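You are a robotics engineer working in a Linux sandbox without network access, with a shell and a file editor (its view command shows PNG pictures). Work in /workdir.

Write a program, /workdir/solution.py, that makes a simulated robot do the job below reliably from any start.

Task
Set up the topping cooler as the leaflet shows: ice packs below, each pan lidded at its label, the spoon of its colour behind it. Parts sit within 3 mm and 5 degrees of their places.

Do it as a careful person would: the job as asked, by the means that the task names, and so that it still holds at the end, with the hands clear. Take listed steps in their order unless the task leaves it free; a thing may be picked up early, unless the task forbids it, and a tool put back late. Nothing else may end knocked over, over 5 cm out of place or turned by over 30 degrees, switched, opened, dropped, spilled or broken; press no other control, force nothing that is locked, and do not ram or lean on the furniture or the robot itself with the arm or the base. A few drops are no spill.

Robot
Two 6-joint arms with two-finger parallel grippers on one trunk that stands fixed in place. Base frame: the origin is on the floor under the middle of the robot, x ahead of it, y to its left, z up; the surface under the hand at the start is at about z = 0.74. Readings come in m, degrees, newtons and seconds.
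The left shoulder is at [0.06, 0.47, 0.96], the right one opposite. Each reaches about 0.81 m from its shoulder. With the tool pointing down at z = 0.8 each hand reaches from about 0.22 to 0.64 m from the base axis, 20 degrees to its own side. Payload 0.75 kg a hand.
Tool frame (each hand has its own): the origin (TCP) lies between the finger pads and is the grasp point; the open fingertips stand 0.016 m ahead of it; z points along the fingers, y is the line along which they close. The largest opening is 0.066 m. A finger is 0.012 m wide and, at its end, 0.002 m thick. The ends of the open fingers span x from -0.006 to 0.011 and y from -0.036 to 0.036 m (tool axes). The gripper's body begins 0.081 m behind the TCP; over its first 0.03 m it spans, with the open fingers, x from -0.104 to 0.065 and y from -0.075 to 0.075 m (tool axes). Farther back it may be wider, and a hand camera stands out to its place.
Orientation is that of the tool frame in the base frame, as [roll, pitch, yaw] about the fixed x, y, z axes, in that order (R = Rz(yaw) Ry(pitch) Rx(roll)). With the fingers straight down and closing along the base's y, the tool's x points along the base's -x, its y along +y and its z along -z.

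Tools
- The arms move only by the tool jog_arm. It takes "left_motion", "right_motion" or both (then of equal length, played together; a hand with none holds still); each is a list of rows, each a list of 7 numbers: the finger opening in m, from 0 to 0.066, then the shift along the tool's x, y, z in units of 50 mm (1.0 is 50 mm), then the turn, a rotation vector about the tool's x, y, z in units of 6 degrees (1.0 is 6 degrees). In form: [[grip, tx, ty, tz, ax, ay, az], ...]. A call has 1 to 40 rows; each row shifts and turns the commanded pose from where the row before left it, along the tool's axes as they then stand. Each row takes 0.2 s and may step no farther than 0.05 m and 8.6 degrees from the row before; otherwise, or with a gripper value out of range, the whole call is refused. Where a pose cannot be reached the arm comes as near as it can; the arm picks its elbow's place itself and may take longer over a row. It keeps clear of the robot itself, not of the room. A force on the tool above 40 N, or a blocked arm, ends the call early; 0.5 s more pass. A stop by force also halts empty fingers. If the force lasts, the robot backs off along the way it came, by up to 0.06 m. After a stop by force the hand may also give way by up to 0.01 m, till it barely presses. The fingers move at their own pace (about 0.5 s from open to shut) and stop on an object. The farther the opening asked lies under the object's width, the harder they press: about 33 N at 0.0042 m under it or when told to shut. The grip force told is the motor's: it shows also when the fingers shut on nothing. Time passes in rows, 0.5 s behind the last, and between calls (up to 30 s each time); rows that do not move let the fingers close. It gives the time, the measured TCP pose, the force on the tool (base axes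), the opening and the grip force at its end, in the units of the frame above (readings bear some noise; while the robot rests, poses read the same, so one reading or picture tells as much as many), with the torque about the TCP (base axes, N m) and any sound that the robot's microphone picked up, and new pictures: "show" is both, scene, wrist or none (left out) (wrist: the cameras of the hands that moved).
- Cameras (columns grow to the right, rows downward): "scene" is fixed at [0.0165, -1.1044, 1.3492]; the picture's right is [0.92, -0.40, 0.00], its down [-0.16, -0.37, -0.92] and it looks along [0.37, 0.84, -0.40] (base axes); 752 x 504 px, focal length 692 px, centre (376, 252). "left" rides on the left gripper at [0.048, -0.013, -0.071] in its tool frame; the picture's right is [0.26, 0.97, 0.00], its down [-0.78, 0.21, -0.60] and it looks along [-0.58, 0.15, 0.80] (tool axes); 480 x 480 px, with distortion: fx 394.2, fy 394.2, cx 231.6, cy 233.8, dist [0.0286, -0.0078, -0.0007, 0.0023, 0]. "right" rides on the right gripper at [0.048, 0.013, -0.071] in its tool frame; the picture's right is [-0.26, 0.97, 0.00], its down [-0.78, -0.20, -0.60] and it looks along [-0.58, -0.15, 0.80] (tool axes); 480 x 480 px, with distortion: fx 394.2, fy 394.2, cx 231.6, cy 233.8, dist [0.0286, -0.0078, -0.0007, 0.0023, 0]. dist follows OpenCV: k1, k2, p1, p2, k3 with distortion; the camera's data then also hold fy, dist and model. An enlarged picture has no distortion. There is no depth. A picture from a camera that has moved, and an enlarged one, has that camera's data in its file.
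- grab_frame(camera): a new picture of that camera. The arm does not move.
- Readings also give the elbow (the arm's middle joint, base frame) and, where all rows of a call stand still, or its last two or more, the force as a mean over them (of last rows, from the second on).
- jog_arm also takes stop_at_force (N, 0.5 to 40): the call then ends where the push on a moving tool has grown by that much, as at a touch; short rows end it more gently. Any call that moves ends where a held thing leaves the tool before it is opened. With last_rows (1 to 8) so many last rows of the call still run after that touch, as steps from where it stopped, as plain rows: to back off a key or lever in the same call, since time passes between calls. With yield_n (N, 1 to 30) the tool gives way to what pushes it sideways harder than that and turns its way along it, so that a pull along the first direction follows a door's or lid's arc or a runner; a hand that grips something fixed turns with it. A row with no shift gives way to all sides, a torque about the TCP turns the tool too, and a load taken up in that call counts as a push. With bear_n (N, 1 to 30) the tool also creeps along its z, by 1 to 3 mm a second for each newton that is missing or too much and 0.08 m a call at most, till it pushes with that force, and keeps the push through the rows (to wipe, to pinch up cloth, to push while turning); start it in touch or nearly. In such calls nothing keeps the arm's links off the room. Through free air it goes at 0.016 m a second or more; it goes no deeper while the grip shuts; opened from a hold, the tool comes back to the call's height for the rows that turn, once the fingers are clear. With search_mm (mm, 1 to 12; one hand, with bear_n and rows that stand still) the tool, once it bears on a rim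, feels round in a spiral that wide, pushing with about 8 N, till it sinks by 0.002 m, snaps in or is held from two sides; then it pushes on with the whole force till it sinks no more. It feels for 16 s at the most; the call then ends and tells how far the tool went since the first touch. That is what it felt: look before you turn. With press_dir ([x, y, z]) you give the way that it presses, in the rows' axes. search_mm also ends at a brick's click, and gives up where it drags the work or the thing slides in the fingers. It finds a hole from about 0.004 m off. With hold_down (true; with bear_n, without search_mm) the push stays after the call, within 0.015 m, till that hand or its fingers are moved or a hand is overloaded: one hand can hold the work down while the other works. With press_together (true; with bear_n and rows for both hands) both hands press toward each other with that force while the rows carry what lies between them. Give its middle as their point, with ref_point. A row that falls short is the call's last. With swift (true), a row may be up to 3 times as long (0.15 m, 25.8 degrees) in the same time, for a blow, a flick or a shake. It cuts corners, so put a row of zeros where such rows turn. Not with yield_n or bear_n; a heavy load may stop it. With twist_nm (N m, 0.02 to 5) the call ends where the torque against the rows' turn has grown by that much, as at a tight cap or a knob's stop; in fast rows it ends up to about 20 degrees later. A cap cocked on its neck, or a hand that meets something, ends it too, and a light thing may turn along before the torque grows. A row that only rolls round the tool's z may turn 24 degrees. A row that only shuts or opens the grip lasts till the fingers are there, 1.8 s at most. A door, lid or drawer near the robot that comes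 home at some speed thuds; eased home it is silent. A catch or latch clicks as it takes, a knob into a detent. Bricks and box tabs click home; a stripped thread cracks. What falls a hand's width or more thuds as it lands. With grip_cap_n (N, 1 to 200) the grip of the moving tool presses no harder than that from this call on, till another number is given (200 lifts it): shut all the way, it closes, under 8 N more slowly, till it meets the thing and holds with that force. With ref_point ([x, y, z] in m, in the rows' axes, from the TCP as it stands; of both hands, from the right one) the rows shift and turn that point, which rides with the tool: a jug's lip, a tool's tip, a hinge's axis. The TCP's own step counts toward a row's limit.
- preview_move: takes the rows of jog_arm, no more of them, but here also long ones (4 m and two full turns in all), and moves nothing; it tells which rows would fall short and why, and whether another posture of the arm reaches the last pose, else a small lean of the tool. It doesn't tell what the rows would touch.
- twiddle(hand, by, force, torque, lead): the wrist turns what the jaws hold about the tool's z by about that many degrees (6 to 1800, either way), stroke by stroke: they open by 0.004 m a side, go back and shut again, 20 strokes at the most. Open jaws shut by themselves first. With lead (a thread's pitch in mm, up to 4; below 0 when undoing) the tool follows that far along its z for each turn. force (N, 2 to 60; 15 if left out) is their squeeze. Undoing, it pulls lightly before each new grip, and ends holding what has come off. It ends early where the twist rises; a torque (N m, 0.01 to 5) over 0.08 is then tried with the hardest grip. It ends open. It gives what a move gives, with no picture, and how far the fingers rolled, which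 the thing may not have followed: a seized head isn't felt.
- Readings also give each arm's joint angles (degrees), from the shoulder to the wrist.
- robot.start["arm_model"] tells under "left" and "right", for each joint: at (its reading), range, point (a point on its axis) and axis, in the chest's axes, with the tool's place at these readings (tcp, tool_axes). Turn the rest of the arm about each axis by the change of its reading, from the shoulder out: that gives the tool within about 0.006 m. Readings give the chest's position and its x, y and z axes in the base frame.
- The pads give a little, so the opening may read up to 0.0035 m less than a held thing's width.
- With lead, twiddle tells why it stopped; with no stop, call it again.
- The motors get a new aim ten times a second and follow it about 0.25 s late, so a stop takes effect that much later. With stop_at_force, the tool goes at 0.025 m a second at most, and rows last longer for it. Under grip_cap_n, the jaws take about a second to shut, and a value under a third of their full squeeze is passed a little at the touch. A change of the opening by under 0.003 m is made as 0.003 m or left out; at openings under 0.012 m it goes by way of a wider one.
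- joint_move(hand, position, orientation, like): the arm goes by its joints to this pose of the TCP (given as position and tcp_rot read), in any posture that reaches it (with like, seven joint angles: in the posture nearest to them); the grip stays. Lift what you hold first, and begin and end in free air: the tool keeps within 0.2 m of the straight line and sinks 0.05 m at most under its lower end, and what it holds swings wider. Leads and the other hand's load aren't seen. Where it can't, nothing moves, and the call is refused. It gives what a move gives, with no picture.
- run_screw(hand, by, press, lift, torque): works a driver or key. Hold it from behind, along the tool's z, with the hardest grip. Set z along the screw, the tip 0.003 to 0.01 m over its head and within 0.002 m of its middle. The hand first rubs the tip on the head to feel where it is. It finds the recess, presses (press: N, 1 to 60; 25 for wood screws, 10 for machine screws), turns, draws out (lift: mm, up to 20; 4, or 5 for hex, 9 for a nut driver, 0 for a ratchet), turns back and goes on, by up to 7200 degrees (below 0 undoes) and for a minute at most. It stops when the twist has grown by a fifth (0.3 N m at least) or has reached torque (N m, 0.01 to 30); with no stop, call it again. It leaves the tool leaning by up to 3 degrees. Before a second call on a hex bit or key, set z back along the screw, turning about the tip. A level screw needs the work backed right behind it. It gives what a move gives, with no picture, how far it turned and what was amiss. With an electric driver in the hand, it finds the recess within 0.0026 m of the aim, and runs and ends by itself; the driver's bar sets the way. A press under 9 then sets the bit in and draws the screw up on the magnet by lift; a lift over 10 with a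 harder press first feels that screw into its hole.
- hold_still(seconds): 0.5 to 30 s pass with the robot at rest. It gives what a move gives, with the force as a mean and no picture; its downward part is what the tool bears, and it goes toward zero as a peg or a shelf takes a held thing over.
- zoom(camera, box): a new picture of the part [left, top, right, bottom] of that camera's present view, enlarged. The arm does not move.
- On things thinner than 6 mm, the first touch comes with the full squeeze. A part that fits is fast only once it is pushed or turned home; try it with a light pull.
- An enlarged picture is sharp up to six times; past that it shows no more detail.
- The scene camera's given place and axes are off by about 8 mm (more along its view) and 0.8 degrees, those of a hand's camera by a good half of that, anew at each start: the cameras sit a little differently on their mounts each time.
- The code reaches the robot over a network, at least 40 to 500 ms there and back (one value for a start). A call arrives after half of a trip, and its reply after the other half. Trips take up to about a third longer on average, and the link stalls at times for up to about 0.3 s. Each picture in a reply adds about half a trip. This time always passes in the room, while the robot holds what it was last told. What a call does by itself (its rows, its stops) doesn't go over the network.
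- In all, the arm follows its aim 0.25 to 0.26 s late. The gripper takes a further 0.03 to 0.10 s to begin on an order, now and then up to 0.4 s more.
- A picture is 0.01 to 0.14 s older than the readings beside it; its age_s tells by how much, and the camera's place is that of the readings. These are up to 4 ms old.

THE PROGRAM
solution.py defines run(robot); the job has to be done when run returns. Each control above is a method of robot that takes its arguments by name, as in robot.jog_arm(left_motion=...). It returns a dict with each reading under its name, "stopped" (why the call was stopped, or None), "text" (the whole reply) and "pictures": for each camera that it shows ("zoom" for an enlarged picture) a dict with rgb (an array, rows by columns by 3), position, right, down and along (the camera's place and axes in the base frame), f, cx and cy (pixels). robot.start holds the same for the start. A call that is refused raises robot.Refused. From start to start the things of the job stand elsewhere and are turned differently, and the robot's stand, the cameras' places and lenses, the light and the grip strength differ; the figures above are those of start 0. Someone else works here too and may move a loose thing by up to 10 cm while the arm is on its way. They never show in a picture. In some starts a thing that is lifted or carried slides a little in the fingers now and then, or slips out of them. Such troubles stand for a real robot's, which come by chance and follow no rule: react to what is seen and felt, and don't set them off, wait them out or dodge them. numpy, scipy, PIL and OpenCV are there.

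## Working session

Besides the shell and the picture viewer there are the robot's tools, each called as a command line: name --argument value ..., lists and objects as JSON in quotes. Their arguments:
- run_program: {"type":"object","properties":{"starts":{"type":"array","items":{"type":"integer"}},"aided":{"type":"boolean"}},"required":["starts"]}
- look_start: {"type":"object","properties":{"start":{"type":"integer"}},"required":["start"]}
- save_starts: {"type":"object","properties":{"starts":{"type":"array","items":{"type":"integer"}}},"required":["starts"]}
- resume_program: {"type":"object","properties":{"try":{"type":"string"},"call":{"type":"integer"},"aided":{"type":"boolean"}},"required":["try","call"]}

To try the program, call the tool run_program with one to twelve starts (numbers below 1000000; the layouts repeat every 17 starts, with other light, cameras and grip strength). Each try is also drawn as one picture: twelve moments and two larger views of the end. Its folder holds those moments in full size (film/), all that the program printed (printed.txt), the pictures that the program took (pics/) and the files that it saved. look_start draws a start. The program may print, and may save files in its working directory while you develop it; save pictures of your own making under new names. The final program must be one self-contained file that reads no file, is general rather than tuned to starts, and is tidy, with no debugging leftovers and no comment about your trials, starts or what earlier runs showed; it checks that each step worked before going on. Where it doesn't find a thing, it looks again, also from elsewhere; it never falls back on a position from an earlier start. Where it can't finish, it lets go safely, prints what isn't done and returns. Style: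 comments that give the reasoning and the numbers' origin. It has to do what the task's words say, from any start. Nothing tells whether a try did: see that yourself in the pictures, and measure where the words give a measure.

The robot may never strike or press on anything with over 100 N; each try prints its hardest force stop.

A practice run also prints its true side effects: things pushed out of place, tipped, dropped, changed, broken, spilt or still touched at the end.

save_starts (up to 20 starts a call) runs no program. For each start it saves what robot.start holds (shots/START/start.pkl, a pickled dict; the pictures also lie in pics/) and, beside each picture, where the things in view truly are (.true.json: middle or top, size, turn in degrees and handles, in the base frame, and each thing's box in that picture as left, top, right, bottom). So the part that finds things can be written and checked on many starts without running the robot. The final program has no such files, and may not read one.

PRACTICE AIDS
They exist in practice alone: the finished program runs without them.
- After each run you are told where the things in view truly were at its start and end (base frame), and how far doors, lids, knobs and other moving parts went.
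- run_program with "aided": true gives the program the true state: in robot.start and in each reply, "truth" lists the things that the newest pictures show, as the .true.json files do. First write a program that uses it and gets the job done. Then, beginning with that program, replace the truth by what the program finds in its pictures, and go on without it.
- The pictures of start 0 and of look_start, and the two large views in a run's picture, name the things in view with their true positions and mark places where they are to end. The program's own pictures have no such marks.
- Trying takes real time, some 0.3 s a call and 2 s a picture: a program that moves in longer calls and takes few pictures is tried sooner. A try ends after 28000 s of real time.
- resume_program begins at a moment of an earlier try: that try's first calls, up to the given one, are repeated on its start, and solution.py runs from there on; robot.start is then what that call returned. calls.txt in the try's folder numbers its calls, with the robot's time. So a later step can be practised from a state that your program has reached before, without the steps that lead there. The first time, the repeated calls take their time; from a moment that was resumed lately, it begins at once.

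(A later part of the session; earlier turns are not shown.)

run_program --starts '[141,142,143,144,145,146,147,148,149,150,151,152]'

```text
start 141: the program ran to its end; ended at 1213 s after 733 calls; force stops 0; side effects: none; picture: runs/045_start141/film.png
truly, at the start (base frame, m): ice pack middle [0.416, 0.336, 0.75], turned -91.0 degrees; ice pack middle [0.527, 0.368, 0.75], turned -67.0 degrees; pan frame middle [0.749, 0.438, 0.746], turned 160.0 degrees; strawberry pan middle [0.5, -0.309, 0.77], turned -94.0 degrees; topping lid middle [0.604, -0.085, 0.753], turned -92.0 degrees; red topping spoon middle [0.419, 0.508, 0.81], turned -95.0 degrees; blueberry pan middle [0.452, -0.067, 0.77], turned -99.0 degrees; topping lid middle [0.642, -0.17, 0.753], turned -96.0 degrees; blue topping spoon middle [0.464, 0.504, 0.81], turned -95.0 degrees; chocolate chip pan middle [0.482, -0.186, 0.77], turned -73.0 degrees; topping lid middle [0.719, -0.289, 0.753], turned -72.0 degrees; brown topping spoon middle [0.374, 0.512, 0.81], turned -95.0 degrees; topping cooler middle [0.544, 0.12, 0.776], turned -90.0 degrees
truly, at the end (base frame, m): pan frame middle [0.514, 0.133, 0.804], turned -99.0 degrees; strawberry pan middle [0.526, 0.21, 0.806], turned -99.0 degrees; topping lid middle [0.502, 0.055, 0.843], turned -99.0 degrees; red topping spoon middle [0.617, 0.196, 0.821], turned -99.0 degrees; blueberry pan middle [0.514, 0.132, 0.806], turned -99.0 degrees; topping lid middle [0.514, 0.132, 0.843], turned -99.0 degrees; blue topping spoon middle [0.605, 0.118, 0.821], turned -99.0 degrees; chocolate chip pan middle [0.503, 0.055, 0.806], turned 81.0 degrees; topping lid middle [0.526, 0.21, 0.843], turned 81.0 degrees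; brown topping spoon middle [0.593, 0.04, 0.821], turned -99.0 degrees; spoon drying stand middle [0.411, 0.508, 0.765], turned -95.0 degrees

start 142: the program ran to its end; ended at 1263 s after 694 calls; force stops 0; side effects: none; picture: runs/045_start142/film.png
truly, at the start (base frame, m): ice pack middle [0.477, 0.283, 0.75], turned -92.0 degrees; ice pack middle [0.552, 0.251, 0.75], turned -90.0 degrees; pan frame middle [0.767, 0.318, 0.746], turned -166.0 degrees; strawberry pan middle [0.434, -0.382, 0.77], turned -67.0 degrees; topping lid middle [0.586, -0.181, 0.753], turned -104.0 degrees; red topping spoon middle [0.495, 0.428, 0.81], turned -92.0 degrees; blueberry pan middle [0.395, -0.176, 0.77], turned -88.0 degrees; topping lid middle [0.623, -0.293, 0.753], turned -87.0 degrees; blue topping spoon middle [0.54, 0.426, 0.81], turned -92.0 degrees; chocolate chip pan middle [0.426, -0.268, 0.77], turned -79.0 degrees; topping lid middle [0.7, -0.4, 0.753], turned -95.0 degrees; brown topping spoon middle [0.45, 0.429, 0.81], turned -92.0 degrees; topping cooler middle [0.544, 0.02, 0.776], turned -90.0 degrees; spoon drying stand middle [0.491, 0.428, 0.765], turned -92.0 degrees
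truly, at the end (base frame, m): pan frame middle [0.509, 0.039, 0.804], turned -90.0 degrees; strawberry pan middle [0.509, 0.117, 0.806], turned -90.0 degrees; topping lid middle [0.509, -0.04, 0.843], turned -90.0 degrees; red topping spoon middle [0.601, 0.117, 0.821], turned -90.0 degrees; blueberry pan middle [0.509, 0.038, 0.806], turned 90.0 degrees; topping lid middle [0.508, 0.039, 0.843], turned -90.0 degrees; blue topping spoon middle [0.601, 0.039, 0.821], turned -90.0 degrees; chocolate chip pan middle [0.509, -0.04, 0.806], turned -90.0 degrees; topping lid middle [0.51, 0.118, 0.843], turned -90.0 degrees; brown topping spoon middle [0.601, -0.041, 0.821], turned -90.0 degrees; spoon drying stand middle [0.491, 0.427, 0.765], turned -91.0 degrees

start 143: the program ran to its end; ended at 1606 s after 815 calls; force stops 0; side effects: none; picture: runs/045_start143/film.png
truly, at the start (base frame, m): ice pack middle [0.52, 0.226, 0.75], turned 73.0 degrees; ice pack middle [0.608, 0.205, 0.75], turned -90.0 degrees; pan frame middle [0.745, 0.352, 0.746], turned -75.0 degrees; strawberry pan middle [0.412, -0.347, 0.77], turned -117.0 degrees; topping lid middle [0.622, -0.215, 0.753], turned -93.0 degrees; red topping spoon middle [0.557, 0.372, 0.81], turned -79.0 degrees; blueberry pan middle [0.478, -0.223, 0.77], turned -80.0 degrees; topping lid middle [0.692, -0.344, 0.753], turned -89.0 degrees; blue topping spoon middle [0.601, 0.38, 0.81], turned -79.0 degrees; chocolate chip pan middle [0.552, -0.368, 0.77], turned -84.0 degrees; topping lid middle [0.577, -0.474, 0.753], turned -73.0 degrees; brown topping spoon middle [0.512, 0.364, 0.81], turned -79.0 degrees; spoon drying stand middle [0.552, 0.371, 0.765], turned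 -79.0 degrees; topping cooler middle [0.594, -0.03, 0.776], turned -90.0 degrees
truly, at the end (base frame, m): pan frame middle [0.547, -0.029, 0.804], turned -76.0 degrees; strawberry pan middle [0.528, 0.047, 0.806], turned -76.0 degrees; topping lid middle [0.547, -0.029, 0.843], turned 104.0 degrees; red topping spoon middle [0.617, 0.069, 0.821], turned -76.0 degrees; blueberry pan middle [0.547, -0.03, 0.806], turned -76.0 degrees; topping lid middle [0.528, 0.047, 0.843], turned -76.0 degrees; blue topping spoon middle [0.636, -0.008, 0.821], turned -76.0 degrees; chocolate chip pan middle [0.567, -0.105, 0.806], turned -76.0 degrees; topping lid middle [0.567, -0.106, 0.843], turned -76.0 degrees; brown topping spoon middle [0.655, -0.084, 0.821], turned -76.0 degrees
the ice pack is not where it was; trying again
the lid is not where it was; trying again
something is in the way of the left hand; trying again

start 144: the program ran to its end; ended at 1554 s after 822 calls; force stops 0; side effects: none; picture: runs/045_start144/film.png
truly, at the start (base frame, m): ice pack middle [0.358, 0.291, 0.75], turned -68.0 degrees; ice pack middle [0.526, 0.28, 0.75], turned -75.0 degrees; pan frame middle [0.724, 0.402, 0.746], turned -3.0 degrees; strawberry pan middle [0.493, -0.377, 0.77], turned -30.0 degrees; topping lid middle [0.64, -0.133, 0.753], turned -86.0 degrees; red topping spoon middle [0.479, 0.442, 0.81], turned -76.0 degrees; blueberry pan middle [0.506, -0.137, 0.77], turned -71.0 degrees; topping lid middle [0.645, -0.222, 0.753], turned -89.0 degrees; blue topping spoon middle [0.523, 0.453, 0.81], turned -76.0 degrees; chocolate chip pan middle [0.473, -0.247, 0.77], turned -71.0 degrees; topping lid middle [0.634, -0.358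, 0.753], turned -69.0 degrees; brown topping spoon middle [0.436, 0.431, 0.81], turned -76.0 degrees; topping cooler middle [0.544, 0.07, 0.776], turned -90.0 degrees
truly, at the end (base frame, m): pan frame middle [0.511, 0.052, 0.804], turned -89.0 degrees; strawberry pan middle [0.511, 0.131, 0.806], turned -90.0 degrees; topping lid middle [0.511, 0.051, 0.843], turned -89.0 degrees; red topping spoon middle [0.602, 0.13, 0.821], turned -90.0 degrees; blueberry pan middle [0.511, 0.051, 0.806], turned 90.0 degrees; topping lid middle [0.51, 0.132, 0.843], turned -90.0 degrees; blue topping spoon middle [0.603, 0.051, 0.821], turned -90.0 degrees; chocolate chip pan middle [0.512, -0.028, 0.806], turned 91.0 degrees; topping lid middle [0.512, -0.028, 0.843], turned -90.0 degrees; brown topping spoon middle [0.604, -0.027, 0.821], turned -90.0 degrees; spoon drying stand middle [0.474, 0.441, 0.765], turned -76.0 degrees
the ice pack is not where it was; trying again
the lid has slipped out of the fingers; trying again

start 145: the program ran to its end; ended at 1380 s after 685 calls; force stops 0; side effects: none; picture: runs/045_start145/film.png
truly, at the start (base frame, m): ice pack middle [0.389, 0.155, 0.75], turned -96.0 degrees; ice pack middle [0.561, 0.294, 0.75], turned -143.0 degrees; pan frame middle [0.753, 0.326, 0.746], turned -94.0 degrees; strawberry pan middle [0.461, -0.413, 0.77], turned -103.0 degrees; topping lid middle [0.617, -0.183, 0.753], turned 91.0 degrees; red topping spoon middle [0.484, 0.405, 0.81], turned -83.0 degrees; blueberry pan middle [0.475, -0.185, 0.77], turned -67.0 degrees; topping lid middle [0.654, -0.268, 0.753], turned -90.0 degrees; blue topping spoon middle [0.528, 0.41, 0.81], turned -83.0 degrees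; chocolate chip pan middle [0.487, -0.299, 0.77], turned -98.0 degrees; topping lid middle [0.766, -0.365, 0.753], turned -77.0 degrees; brown topping spoon middle [0.439, 0.399, 0.81], turned -83.0 degrees; topping cooler middle [0.544, 0.02, 0.776], turned -90.0 degrees
truly, at the end (base frame, m): pan frame middle [0.53, 0.019, 0.804], turned -90.0 degrees; strawberry pan middle [0.53, 0.099, 0.806], turned -90.0 degrees; topping lid middle [0.53, -0.06, 0.843], turned 90.0 degrees; red topping spoon middle [0.622, 0.098, 0.821], turned -90.0 degrees; blueberry pan middle [0.529, 0.02, 0.806], turned 90.0 degrees; topping lid middle [0.529, 0.019, 0.843], turned -90.0 degrees; blue topping spoon middle [0.622, 0.02, 0.821], turned -90.0 degrees; chocolate chip pan middle [0.529, -0.06, 0.806], turned -90.0 degrees; topping lid middle [0.53, 0.099, 0.843], turned -90.0 degrees; brown topping spoon middle [0.622, -0.059, 0.821], turned -90.0 degrees; spoon drying stand middle [0.477, 0.407, 0.765], turned -84.0 degrees

start 146: the program ran to its end; ended at 1087 s after 650 calls; force stops 0; side effects: none; picture: runs/045_start146/film.png
truly, at the start (base frame, m): ice pack middle [0.357, 0.192, 0.75], turned -58.0 degrees; pan frame middle [0.753, 0.325, 0.746], turned -92.0 degrees; strawberry pan middle [0.492, -0.441, 0.77], turned 62.0 degrees; topping lid middle [0.586, -0.219, 0.753], turned -94.0 degrees; red topping spoon middle [0.491, 0.335, 0.81], turned -98.0 degrees; blueberry pan middle [0.44, -0.244, 0.77], turned -86.0 degrees; topping lid middle [0.625, -0.314, 0.753], turned -89.0 degrees; blue topping spoon middle [0.535, 0.329, 0.81], turned -98.0 degrees; chocolate chip pan middle [0.472, -0.343, 0.77], turned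 -90.0 degrees; topping lid middle [0.686, -0.417, 0.753], turned -115.0 degrees; brown topping spoon middle [0.446, 0.342, 0.81], turned -98.0 degrees; spoon drying stand middle [0.487, 0.336, 0.765], turned -98.0 degrees; topping cooler middle [0.544, -0.03, 0.776], turned -90.0 degrees
truly, at the end (base frame, m): pan frame middle [0.53, -0.03, 0.804], turned -90.0 degrees; strawberry pan middle [0.529, 0.049, 0.806], turned -90.0 degrees; topping lid middle [0.529, -0.109, 0.843], turned -90.0 degrees; red topping spoon middle [0.622, 0.049, 0.821], turned -90.0 degrees; blueberry pan middle [0.53, -0.031, 0.806], turned 90.0 degrees; topping lid middle [0.531, -0.031, 0.843], turned -90.0 degrees; blue topping spoon middle [0.622, -0.03, 0.821], turned -90.0 degrees; chocolate chip pan middle [0.529, -0.109, 0.806], turned -90.0 degrees; topping lid middle [0.529, 0.048, 0.843], turned -90.0 degrees; brown topping spoon middle [0.622, -0.108, 0.821], turned -90.0 degrees; spoon drying stand middle [0.482, 0.337, 0.765], turned -98.0 degrees

start 147: the program ran to its end; ended at 2709 s after 1303 calls; force stops 0; side effects: none; picture: runs/045_start147/film.png
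truly, at the start (base frame, m): ice pack middle [0.439, 0.238, 0.75], turned -60.0 degrees; ice pack middle [0.551, 0.265, 0.75], turned -84.0 degrees; pan frame middle [0.734, 0.376, 0.746], turned -12.0 degrees; strawberry pan middle [0.484, -0.396, 0.77], turned -55.0 degrees; topping lid middle [0.611, -0.191, 0.753], turned -85.0 degrees; red topping spoon middle [0.467, 0.421, 0.81], turned -97.0 degrees; blueberry pan middle [0.468, -0.198, 0.77], turned -86.0 degrees; topping lid middle [0.628, -0.276, 0.753], turned -83.0 degrees; blue topping spoon middle [0.512, 0.416, 0.81], turned -97.0 degrees; chocolate chip pan middle [0.489, -0.281, 0.77], turned -86.0 degrees; topping lid middle [0.638, -0.42, 0.753], turned 112.0 degrees; brown topping spoon middle [0.423, 0.426, 0.81], turned -97.0 degrees; spoon drying stand middle [0.463, 0.421, 0.765], turned -97.0 degrees; topping cooler middle [0.544, 0.02, 0.776], turned -90.0 degrees
truly, at the end (base frame, m): pan frame middle [0.518, 0.032, 0.804], turned -90.0 degrees; strawberry pan middle [0.516, 0.11, 0.806], turned -90.0 degrees; topping lid middle [0.518, -0.047, 0.843], turned -90.0 degrees; red topping spoon middle [0.609, 0.109, 0.821], turned -90.0 degrees; blueberry pan middle [0.517, 0.033, 0.806], turned 90.0 degrees; topping lid middle [0.517, 0.033, 0.843], turned 90.0 degrees; blue topping spoon middle [0.609, 0.031, 0.821], turned -91.0 degrees; chocolate chip pan middle [0.518, -0.047, 0.806], turned -90.0 degrees; topping lid middle [0.517, 0.111, 0.843], turned -90.0 degrees; brown topping spoon middle [0.609, -0.047, 0.821], turned -90.0 degrees; spoon drying stand middle [0.463, 0.421, 0.765], turned -97.0 degrees
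something is in the way of the right hand; trying again
something is in the way of the right hand; trying again
the blue pan has slipped out of the fingers; trying again
the brown spoon has slipped out of the fingers; trying again
the left arm was stopped (row 16 (row 16: the arm is stretched; short by 0.005 m and 1.0 degrees)); trying again
the blue spoon is not where it was; trying again
the red spoon has slipped out of the fingers; trying again

start 148: the program ran to its end; ended at 1134 s after 693 calls; force stops 0; side effects: none; picture: runs/045_start148/film.png
truly, at the start (base frame, m): ice pack middle [0.388, 0.263, 0.75], turned -68.0 degrees; ice pack middle [0.498, 0.347, 0.75], turned -76.0 degrees; pan frame middle [0.764, 0.446, 0.746], turned 76.0 degrees; strawberry pan middle [0.424, -0.28, 0.77], turned -115.0 degrees; topping lid middle [0.618, -0.069, 0.753], turned 88.0 degrees; red topping spoon middle [0.453, 0.514, 0.81], turned -69.0 degrees; blueberry pan middle [0.402, -0.082, 0.77], turned -111.0 degrees; topping lid middle [0.633, -0.159, 0.753], turned -100.0 degrees; blue topping spoon middle [0.495, 0.53, 0.81], turned -69.0 degrees; chocolate chip pan middle [0.495, -0.177, 0.77], turned -90.0 degrees; topping lid middle [0.746, -0.284, 0.753], turned -120.0 degrees; brown topping spoon middle [0.411, 0.498, 0.81], turned -69.0 degrees; topping cooler middle [0.544, 0.12, 0.776], turned -90.0 degrees
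truly, at the end (base frame, m): pan frame middle [0.531, 0.119, 0.804], turned 90.0 degrees; strawberry pan middle [0.53, 0.199, 0.806], turned -90.0 degrees; topping lid middle [0.53, 0.041, 0.843], turned 90.0 degrees; red topping spoon middle [0.622, 0.199, 0.821], turned -90.0 degrees; blueberry pan middle [0.53, 0.12, 0.806], turned -90.0 degrees; topping lid middle [0.529, 0.12, 0.843], turned -90.0 degrees; blue topping spoon middle [0.622, 0.12, 0.821], turned -90.0 degrees; chocolate chip pan middle [0.53, 0.041, 0.806], turned 90.0 degrees; topping lid middle [0.531, 0.199, 0.843], turned 89.0 degrees; brown topping spoon middle [0.622, 0.04, 0.821], turned -90.0 degrees; spoon drying stand middle [0.447, 0.513, 0.765], turned -70.0 degrees

start 149: the program ran to its end; ended at 1463 s after 769 calls; force stops 0; side effects: none; picture: runs/045_start149/film.png
truly, at the start (base frame, m): ice pack middle [0.417, 0.304, 0.75], turned -50.0 degrees; ice pack middle [0.546, 0.302, 0.75], turned -77.0 degrees; pan frame middle [0.745, 0.328, 0.746], turned 105.0 degrees; strawberry pan middle [0.522, -0.307, 0.77], turned -96.0 degrees; topping lid middle [0.631, -0.136, 0.753], turned -76.0 degrees; red topping spoon middle [0.538, 0.479, 0.81], turned -56.0 degrees; blueberry pan middle [0.453, -0.137, 0.77], turned -105.0 degrees; topping lid middle [0.64, -0.227, 0.753], turned -90.0 degrees; blue topping spoon middle [0.576, 0.504, 0.81], turned -56.0 degrees; chocolate chip pan middle [0.495, -0.227, 0.77], turned -90.0 degrees; topping lid middle [0.685, -0.367, 0.753], turned -147.0 degrees; brown topping spoon middle [0.501, 0.454, 0.81], turned -56.0 degrees; spoon drying stand middle [0.535, 0.477, 0.765], turned -56.0 degrees
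truly, at the end (base frame, m): pan frame middle [0.516, 0.089, 0.804], turned 70.0 degrees; strawberry pan middle [0.543, 0.164, 0.806], turned -110.0 degrees; topping lid middle [0.489, 0.015, 0.843], turned -110.0 degrees; red topping spoon middle [0.629, 0.132, 0.821], turned -110.0 degrees; blueberry pan middle [0.516, 0.089, 0.806], turned -110.0 degrees; topping lid middle [0.516, 0.089, 0.843], turned -110.0 degrees; blue topping spoon middle [0.602, 0.057, 0.821], turned -110.0 degrees; chocolate chip pan middle [0.489, 0.015, 0.806], turned 70.0 degrees; topping lid middle [0.543, 0.164, 0.843], turned -110.0 degrees; brown topping spoon middle [0.576, -0.016, 0.821], turned -110.0 degrees; spoon drying stand middle [0.533, 0.476, 0.765], turned -56.0 degrees
the blue pan is not where it was; trying again

start 150: the program ran to its end; ended at 1707 s after 860 calls; force stops 0; side effects: none; picture: runs/045_start150/film.png
truly, at the start (base frame, m): ice pack middle [0.364, 0.153, 0.75], turned -120.0 degrees; ice pack middle [0.537, 0.242, 0.75], turned -95.0 degrees; pan frame middle [0.739, 0.349, 0.746], turned 115.0 degrees; strawberry pan middle [0.369, -0.381, 0.77], turned -143.0 degrees; topping lid middle [0.633, -0.237, 0.753], turned -101.0 degrees; red topping spoon middle [0.483, 0.378, 0.81], turned -124.0 degrees; blueberry pan middle [0.424, -0.239, 0.77], turned -93.0 degrees; topping lid middle [0.633, -0.336, 0.753], turned -97.0 degrees; blue topping spoon middle [0.521, 0.353, 0.81], turned -124.0 degrees; chocolate chip pan middle [0.502, -0.329, 0.77], turned -93.0 degrees; topping lid middle [0.573, -0.459, 0.753], turned -87.0 degrees; brown topping spoon middle [0.446, 0.404, 0.81], turned -124.0 degrees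; spoon drying stand middle [0.48, 0.381, 0.765], turned -124.0 degrees
truly, at the end (base frame, m): pan frame middle [0.53, -0.03, 0.804], turned 90.0 degrees; strawberry pan middle [0.53, 0.049, 0.806], turned 90.0 degrees; topping lid middle [0.53, 0.049, 0.843], turned -90.0 degrees; red topping spoon middle [0.622, 0.049, 0.821], turned -90.0 degrees; blueberry pan middle [0.529, -0.031, 0.806], turned -90.0 degrees; topping lid middle [0.529, -0.031, 0.843], turned -90.0 degrees; blue topping spoon middle [0.622, -0.03, 0.821], turned -90.0 degrees; chocolate chip pan middle [0.529, -0.109, 0.806], turned -90.0 degrees; topping lid middle [0.53, -0.108, 0.843], turned -90.0 degrees; brown topping spoon middle [0.622, -0.108, 0.821], turned -90.0 degrees; spoon drying stand middle [0.477, 0.38, 0.765], turned -123.0 degrees
the lid is not where it was; trying again
the lid is not where it was; trying again
the right arm was stopped (row 19 (row 19: the arm can't take that pose from this posture; short by 0.004 m and 3.0 degrees)); trying again

start 151: the program ran to its end; ended at 1236 s after 655 calls; force stops 0; side effects: none; picture: runs/045_start151/film.png
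truly, at the start (base frame, m): ice pack middle [0.374, 0.29, 0.75], turned -120.0 degrees; ice pack middle [0.485, 0.332, 0.75], turned -107.0 degrees; pan frame middle [0.774, 0.5, 0.746], turned -54.0 degrees; strawberry pan middle [0.352, -0.266, 0.77], turned 105.0 degrees; topping lid middle [0.649, -0.082, 0.753], turned -67.0 degrees; red topping spoon middle [0.484, 0.484, 0.81], turned -77.0 degrees; blueberry pan middle [0.436, -0.07, 0.77], turned -103.0 degrees; topping lid middle [0.664, -0.179, 0.753], turned -90.0 degrees; blue topping spoon middle [0.528, 0.494, 0.81], turned -77.0 degrees; chocolate chip pan middle [0.494, -0.201, 0.77], turned -81.0 degrees; topping lid middle [0.638, -0.307, 0.753], turned 156.0 degrees; brown topping spoon middle [0.441, 0.473, 0.81], turned -77.0 degrees; topping cooler middle [0.544, 0.12, 0.776], turned -90.0 degrees
truly, at the end (base frame, m): pan frame middle [0.529, 0.121, 0.804], turned -90.0 degrees; strawberry pan middle [0.529, 0.2, 0.806], turned 90.0 degrees; topping lid middle [0.53, 0.121, 0.843], turned 91.0 degrees; red topping spoon middle [0.622, 0.199, 0.821], turned -90.0 degrees; blueberry pan middle [0.53, 0.121, 0.806], turned -90.0 degrees; topping lid middle [0.529, 0.2, 0.843], turned 90.0 degrees; blue topping spoon middle [0.622, 0.12, 0.821], turned -90.0 degrees; chocolate chip pan middle [0.53, 0.042, 0.806], turned 90.0 degrees; topping lid middle [0.531, 0.042, 0.843], turned 90.0 degrees; brown topping spoon middle [0.622, 0.041, 0.821], turned -90.0 degrees; spoon drying stand middle [0.479, 0.484, 0.765], turned -78.0 degrees

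start 152: the program ran to its end; ended at 1258 s after 683 calls; force stops 0; side effects: none; picture: runs/045_start152/film.png
truly, at the start (base frame, m): ice pack middle [0.346, 0.156, 0.75], turned -109.0 degrees; ice pack middle [0.496, 0.196, 0.75], turned -65.0 degrees; pan frame middle [0.756, 0.268, 0.746], turned 155.0 degrees; strawberry pan middle [0.392, -0.456, 0.77], turned 145.0 degrees; topping lid middle [0.633, -0.221, 0.753], turned -76.0 degrees; red topping spoon middle [0.466, 0.349, 0.81], turned -96.0 degrees; blueberry pan middle [0.442, -0.225, 0.77], turned -103.0 degrees; topping lid middle [0.64, -0.327, 0.753], turned -90.0 degrees; blue topping spoon middle [0.51, 0.345, 0.81], turned -96.0 degrees; chocolate chip pan middle [0.471, -0.33, 0.77], turned -84.0 degrees; topping lid middle [0.538, -0.484, 0.753], turned -70.0 degrees; brown topping spoon middle [0.421, 0.354, 0.81], turned -96.0 degrees; topping cooler middle [0.544, -0.03, 0.776], turned -90.0 degrees
truly, at the end (base frame, m): pan frame middle [0.53, -0.029, 0.804], turned 90.0 degrees; strawberry pan middle [0.53, 0.05, 0.806], turned -90.0 degrees; topping lid middle [0.53, -0.03, 0.843], turned -90.0 degrees; red topping spoon middle [0.622, 0.049, 0.821], turned -90.0 degrees; blueberry pan middle [0.53, -0.03, 0.806], turned -90.0 degrees; topping lid middle [0.53, 0.05, 0.843], turned -90.0 degrees; blue topping spoon middle [0.622, -0.03, 0.821], turned -90.0 degrees; chocolate chip pan middle [0.531, -0.108, 0.806], turned -91.0 degrees; topping lid middle [0.531, -0.109, 0.843], turned 90.0 degrees; brown topping spoon middle [0.622, -0.109, 0.821], turned -90.0 degrees; spoon drying stand middle [0.461, 0.35, 0.765], turned -96.0 degrees
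the right arm was stopped (row 1 (row 1: the arm can't take that pose from this posture; short by 0.0 m and 4.0 degrees)); trying again
the lid is not where it was; trying again
```

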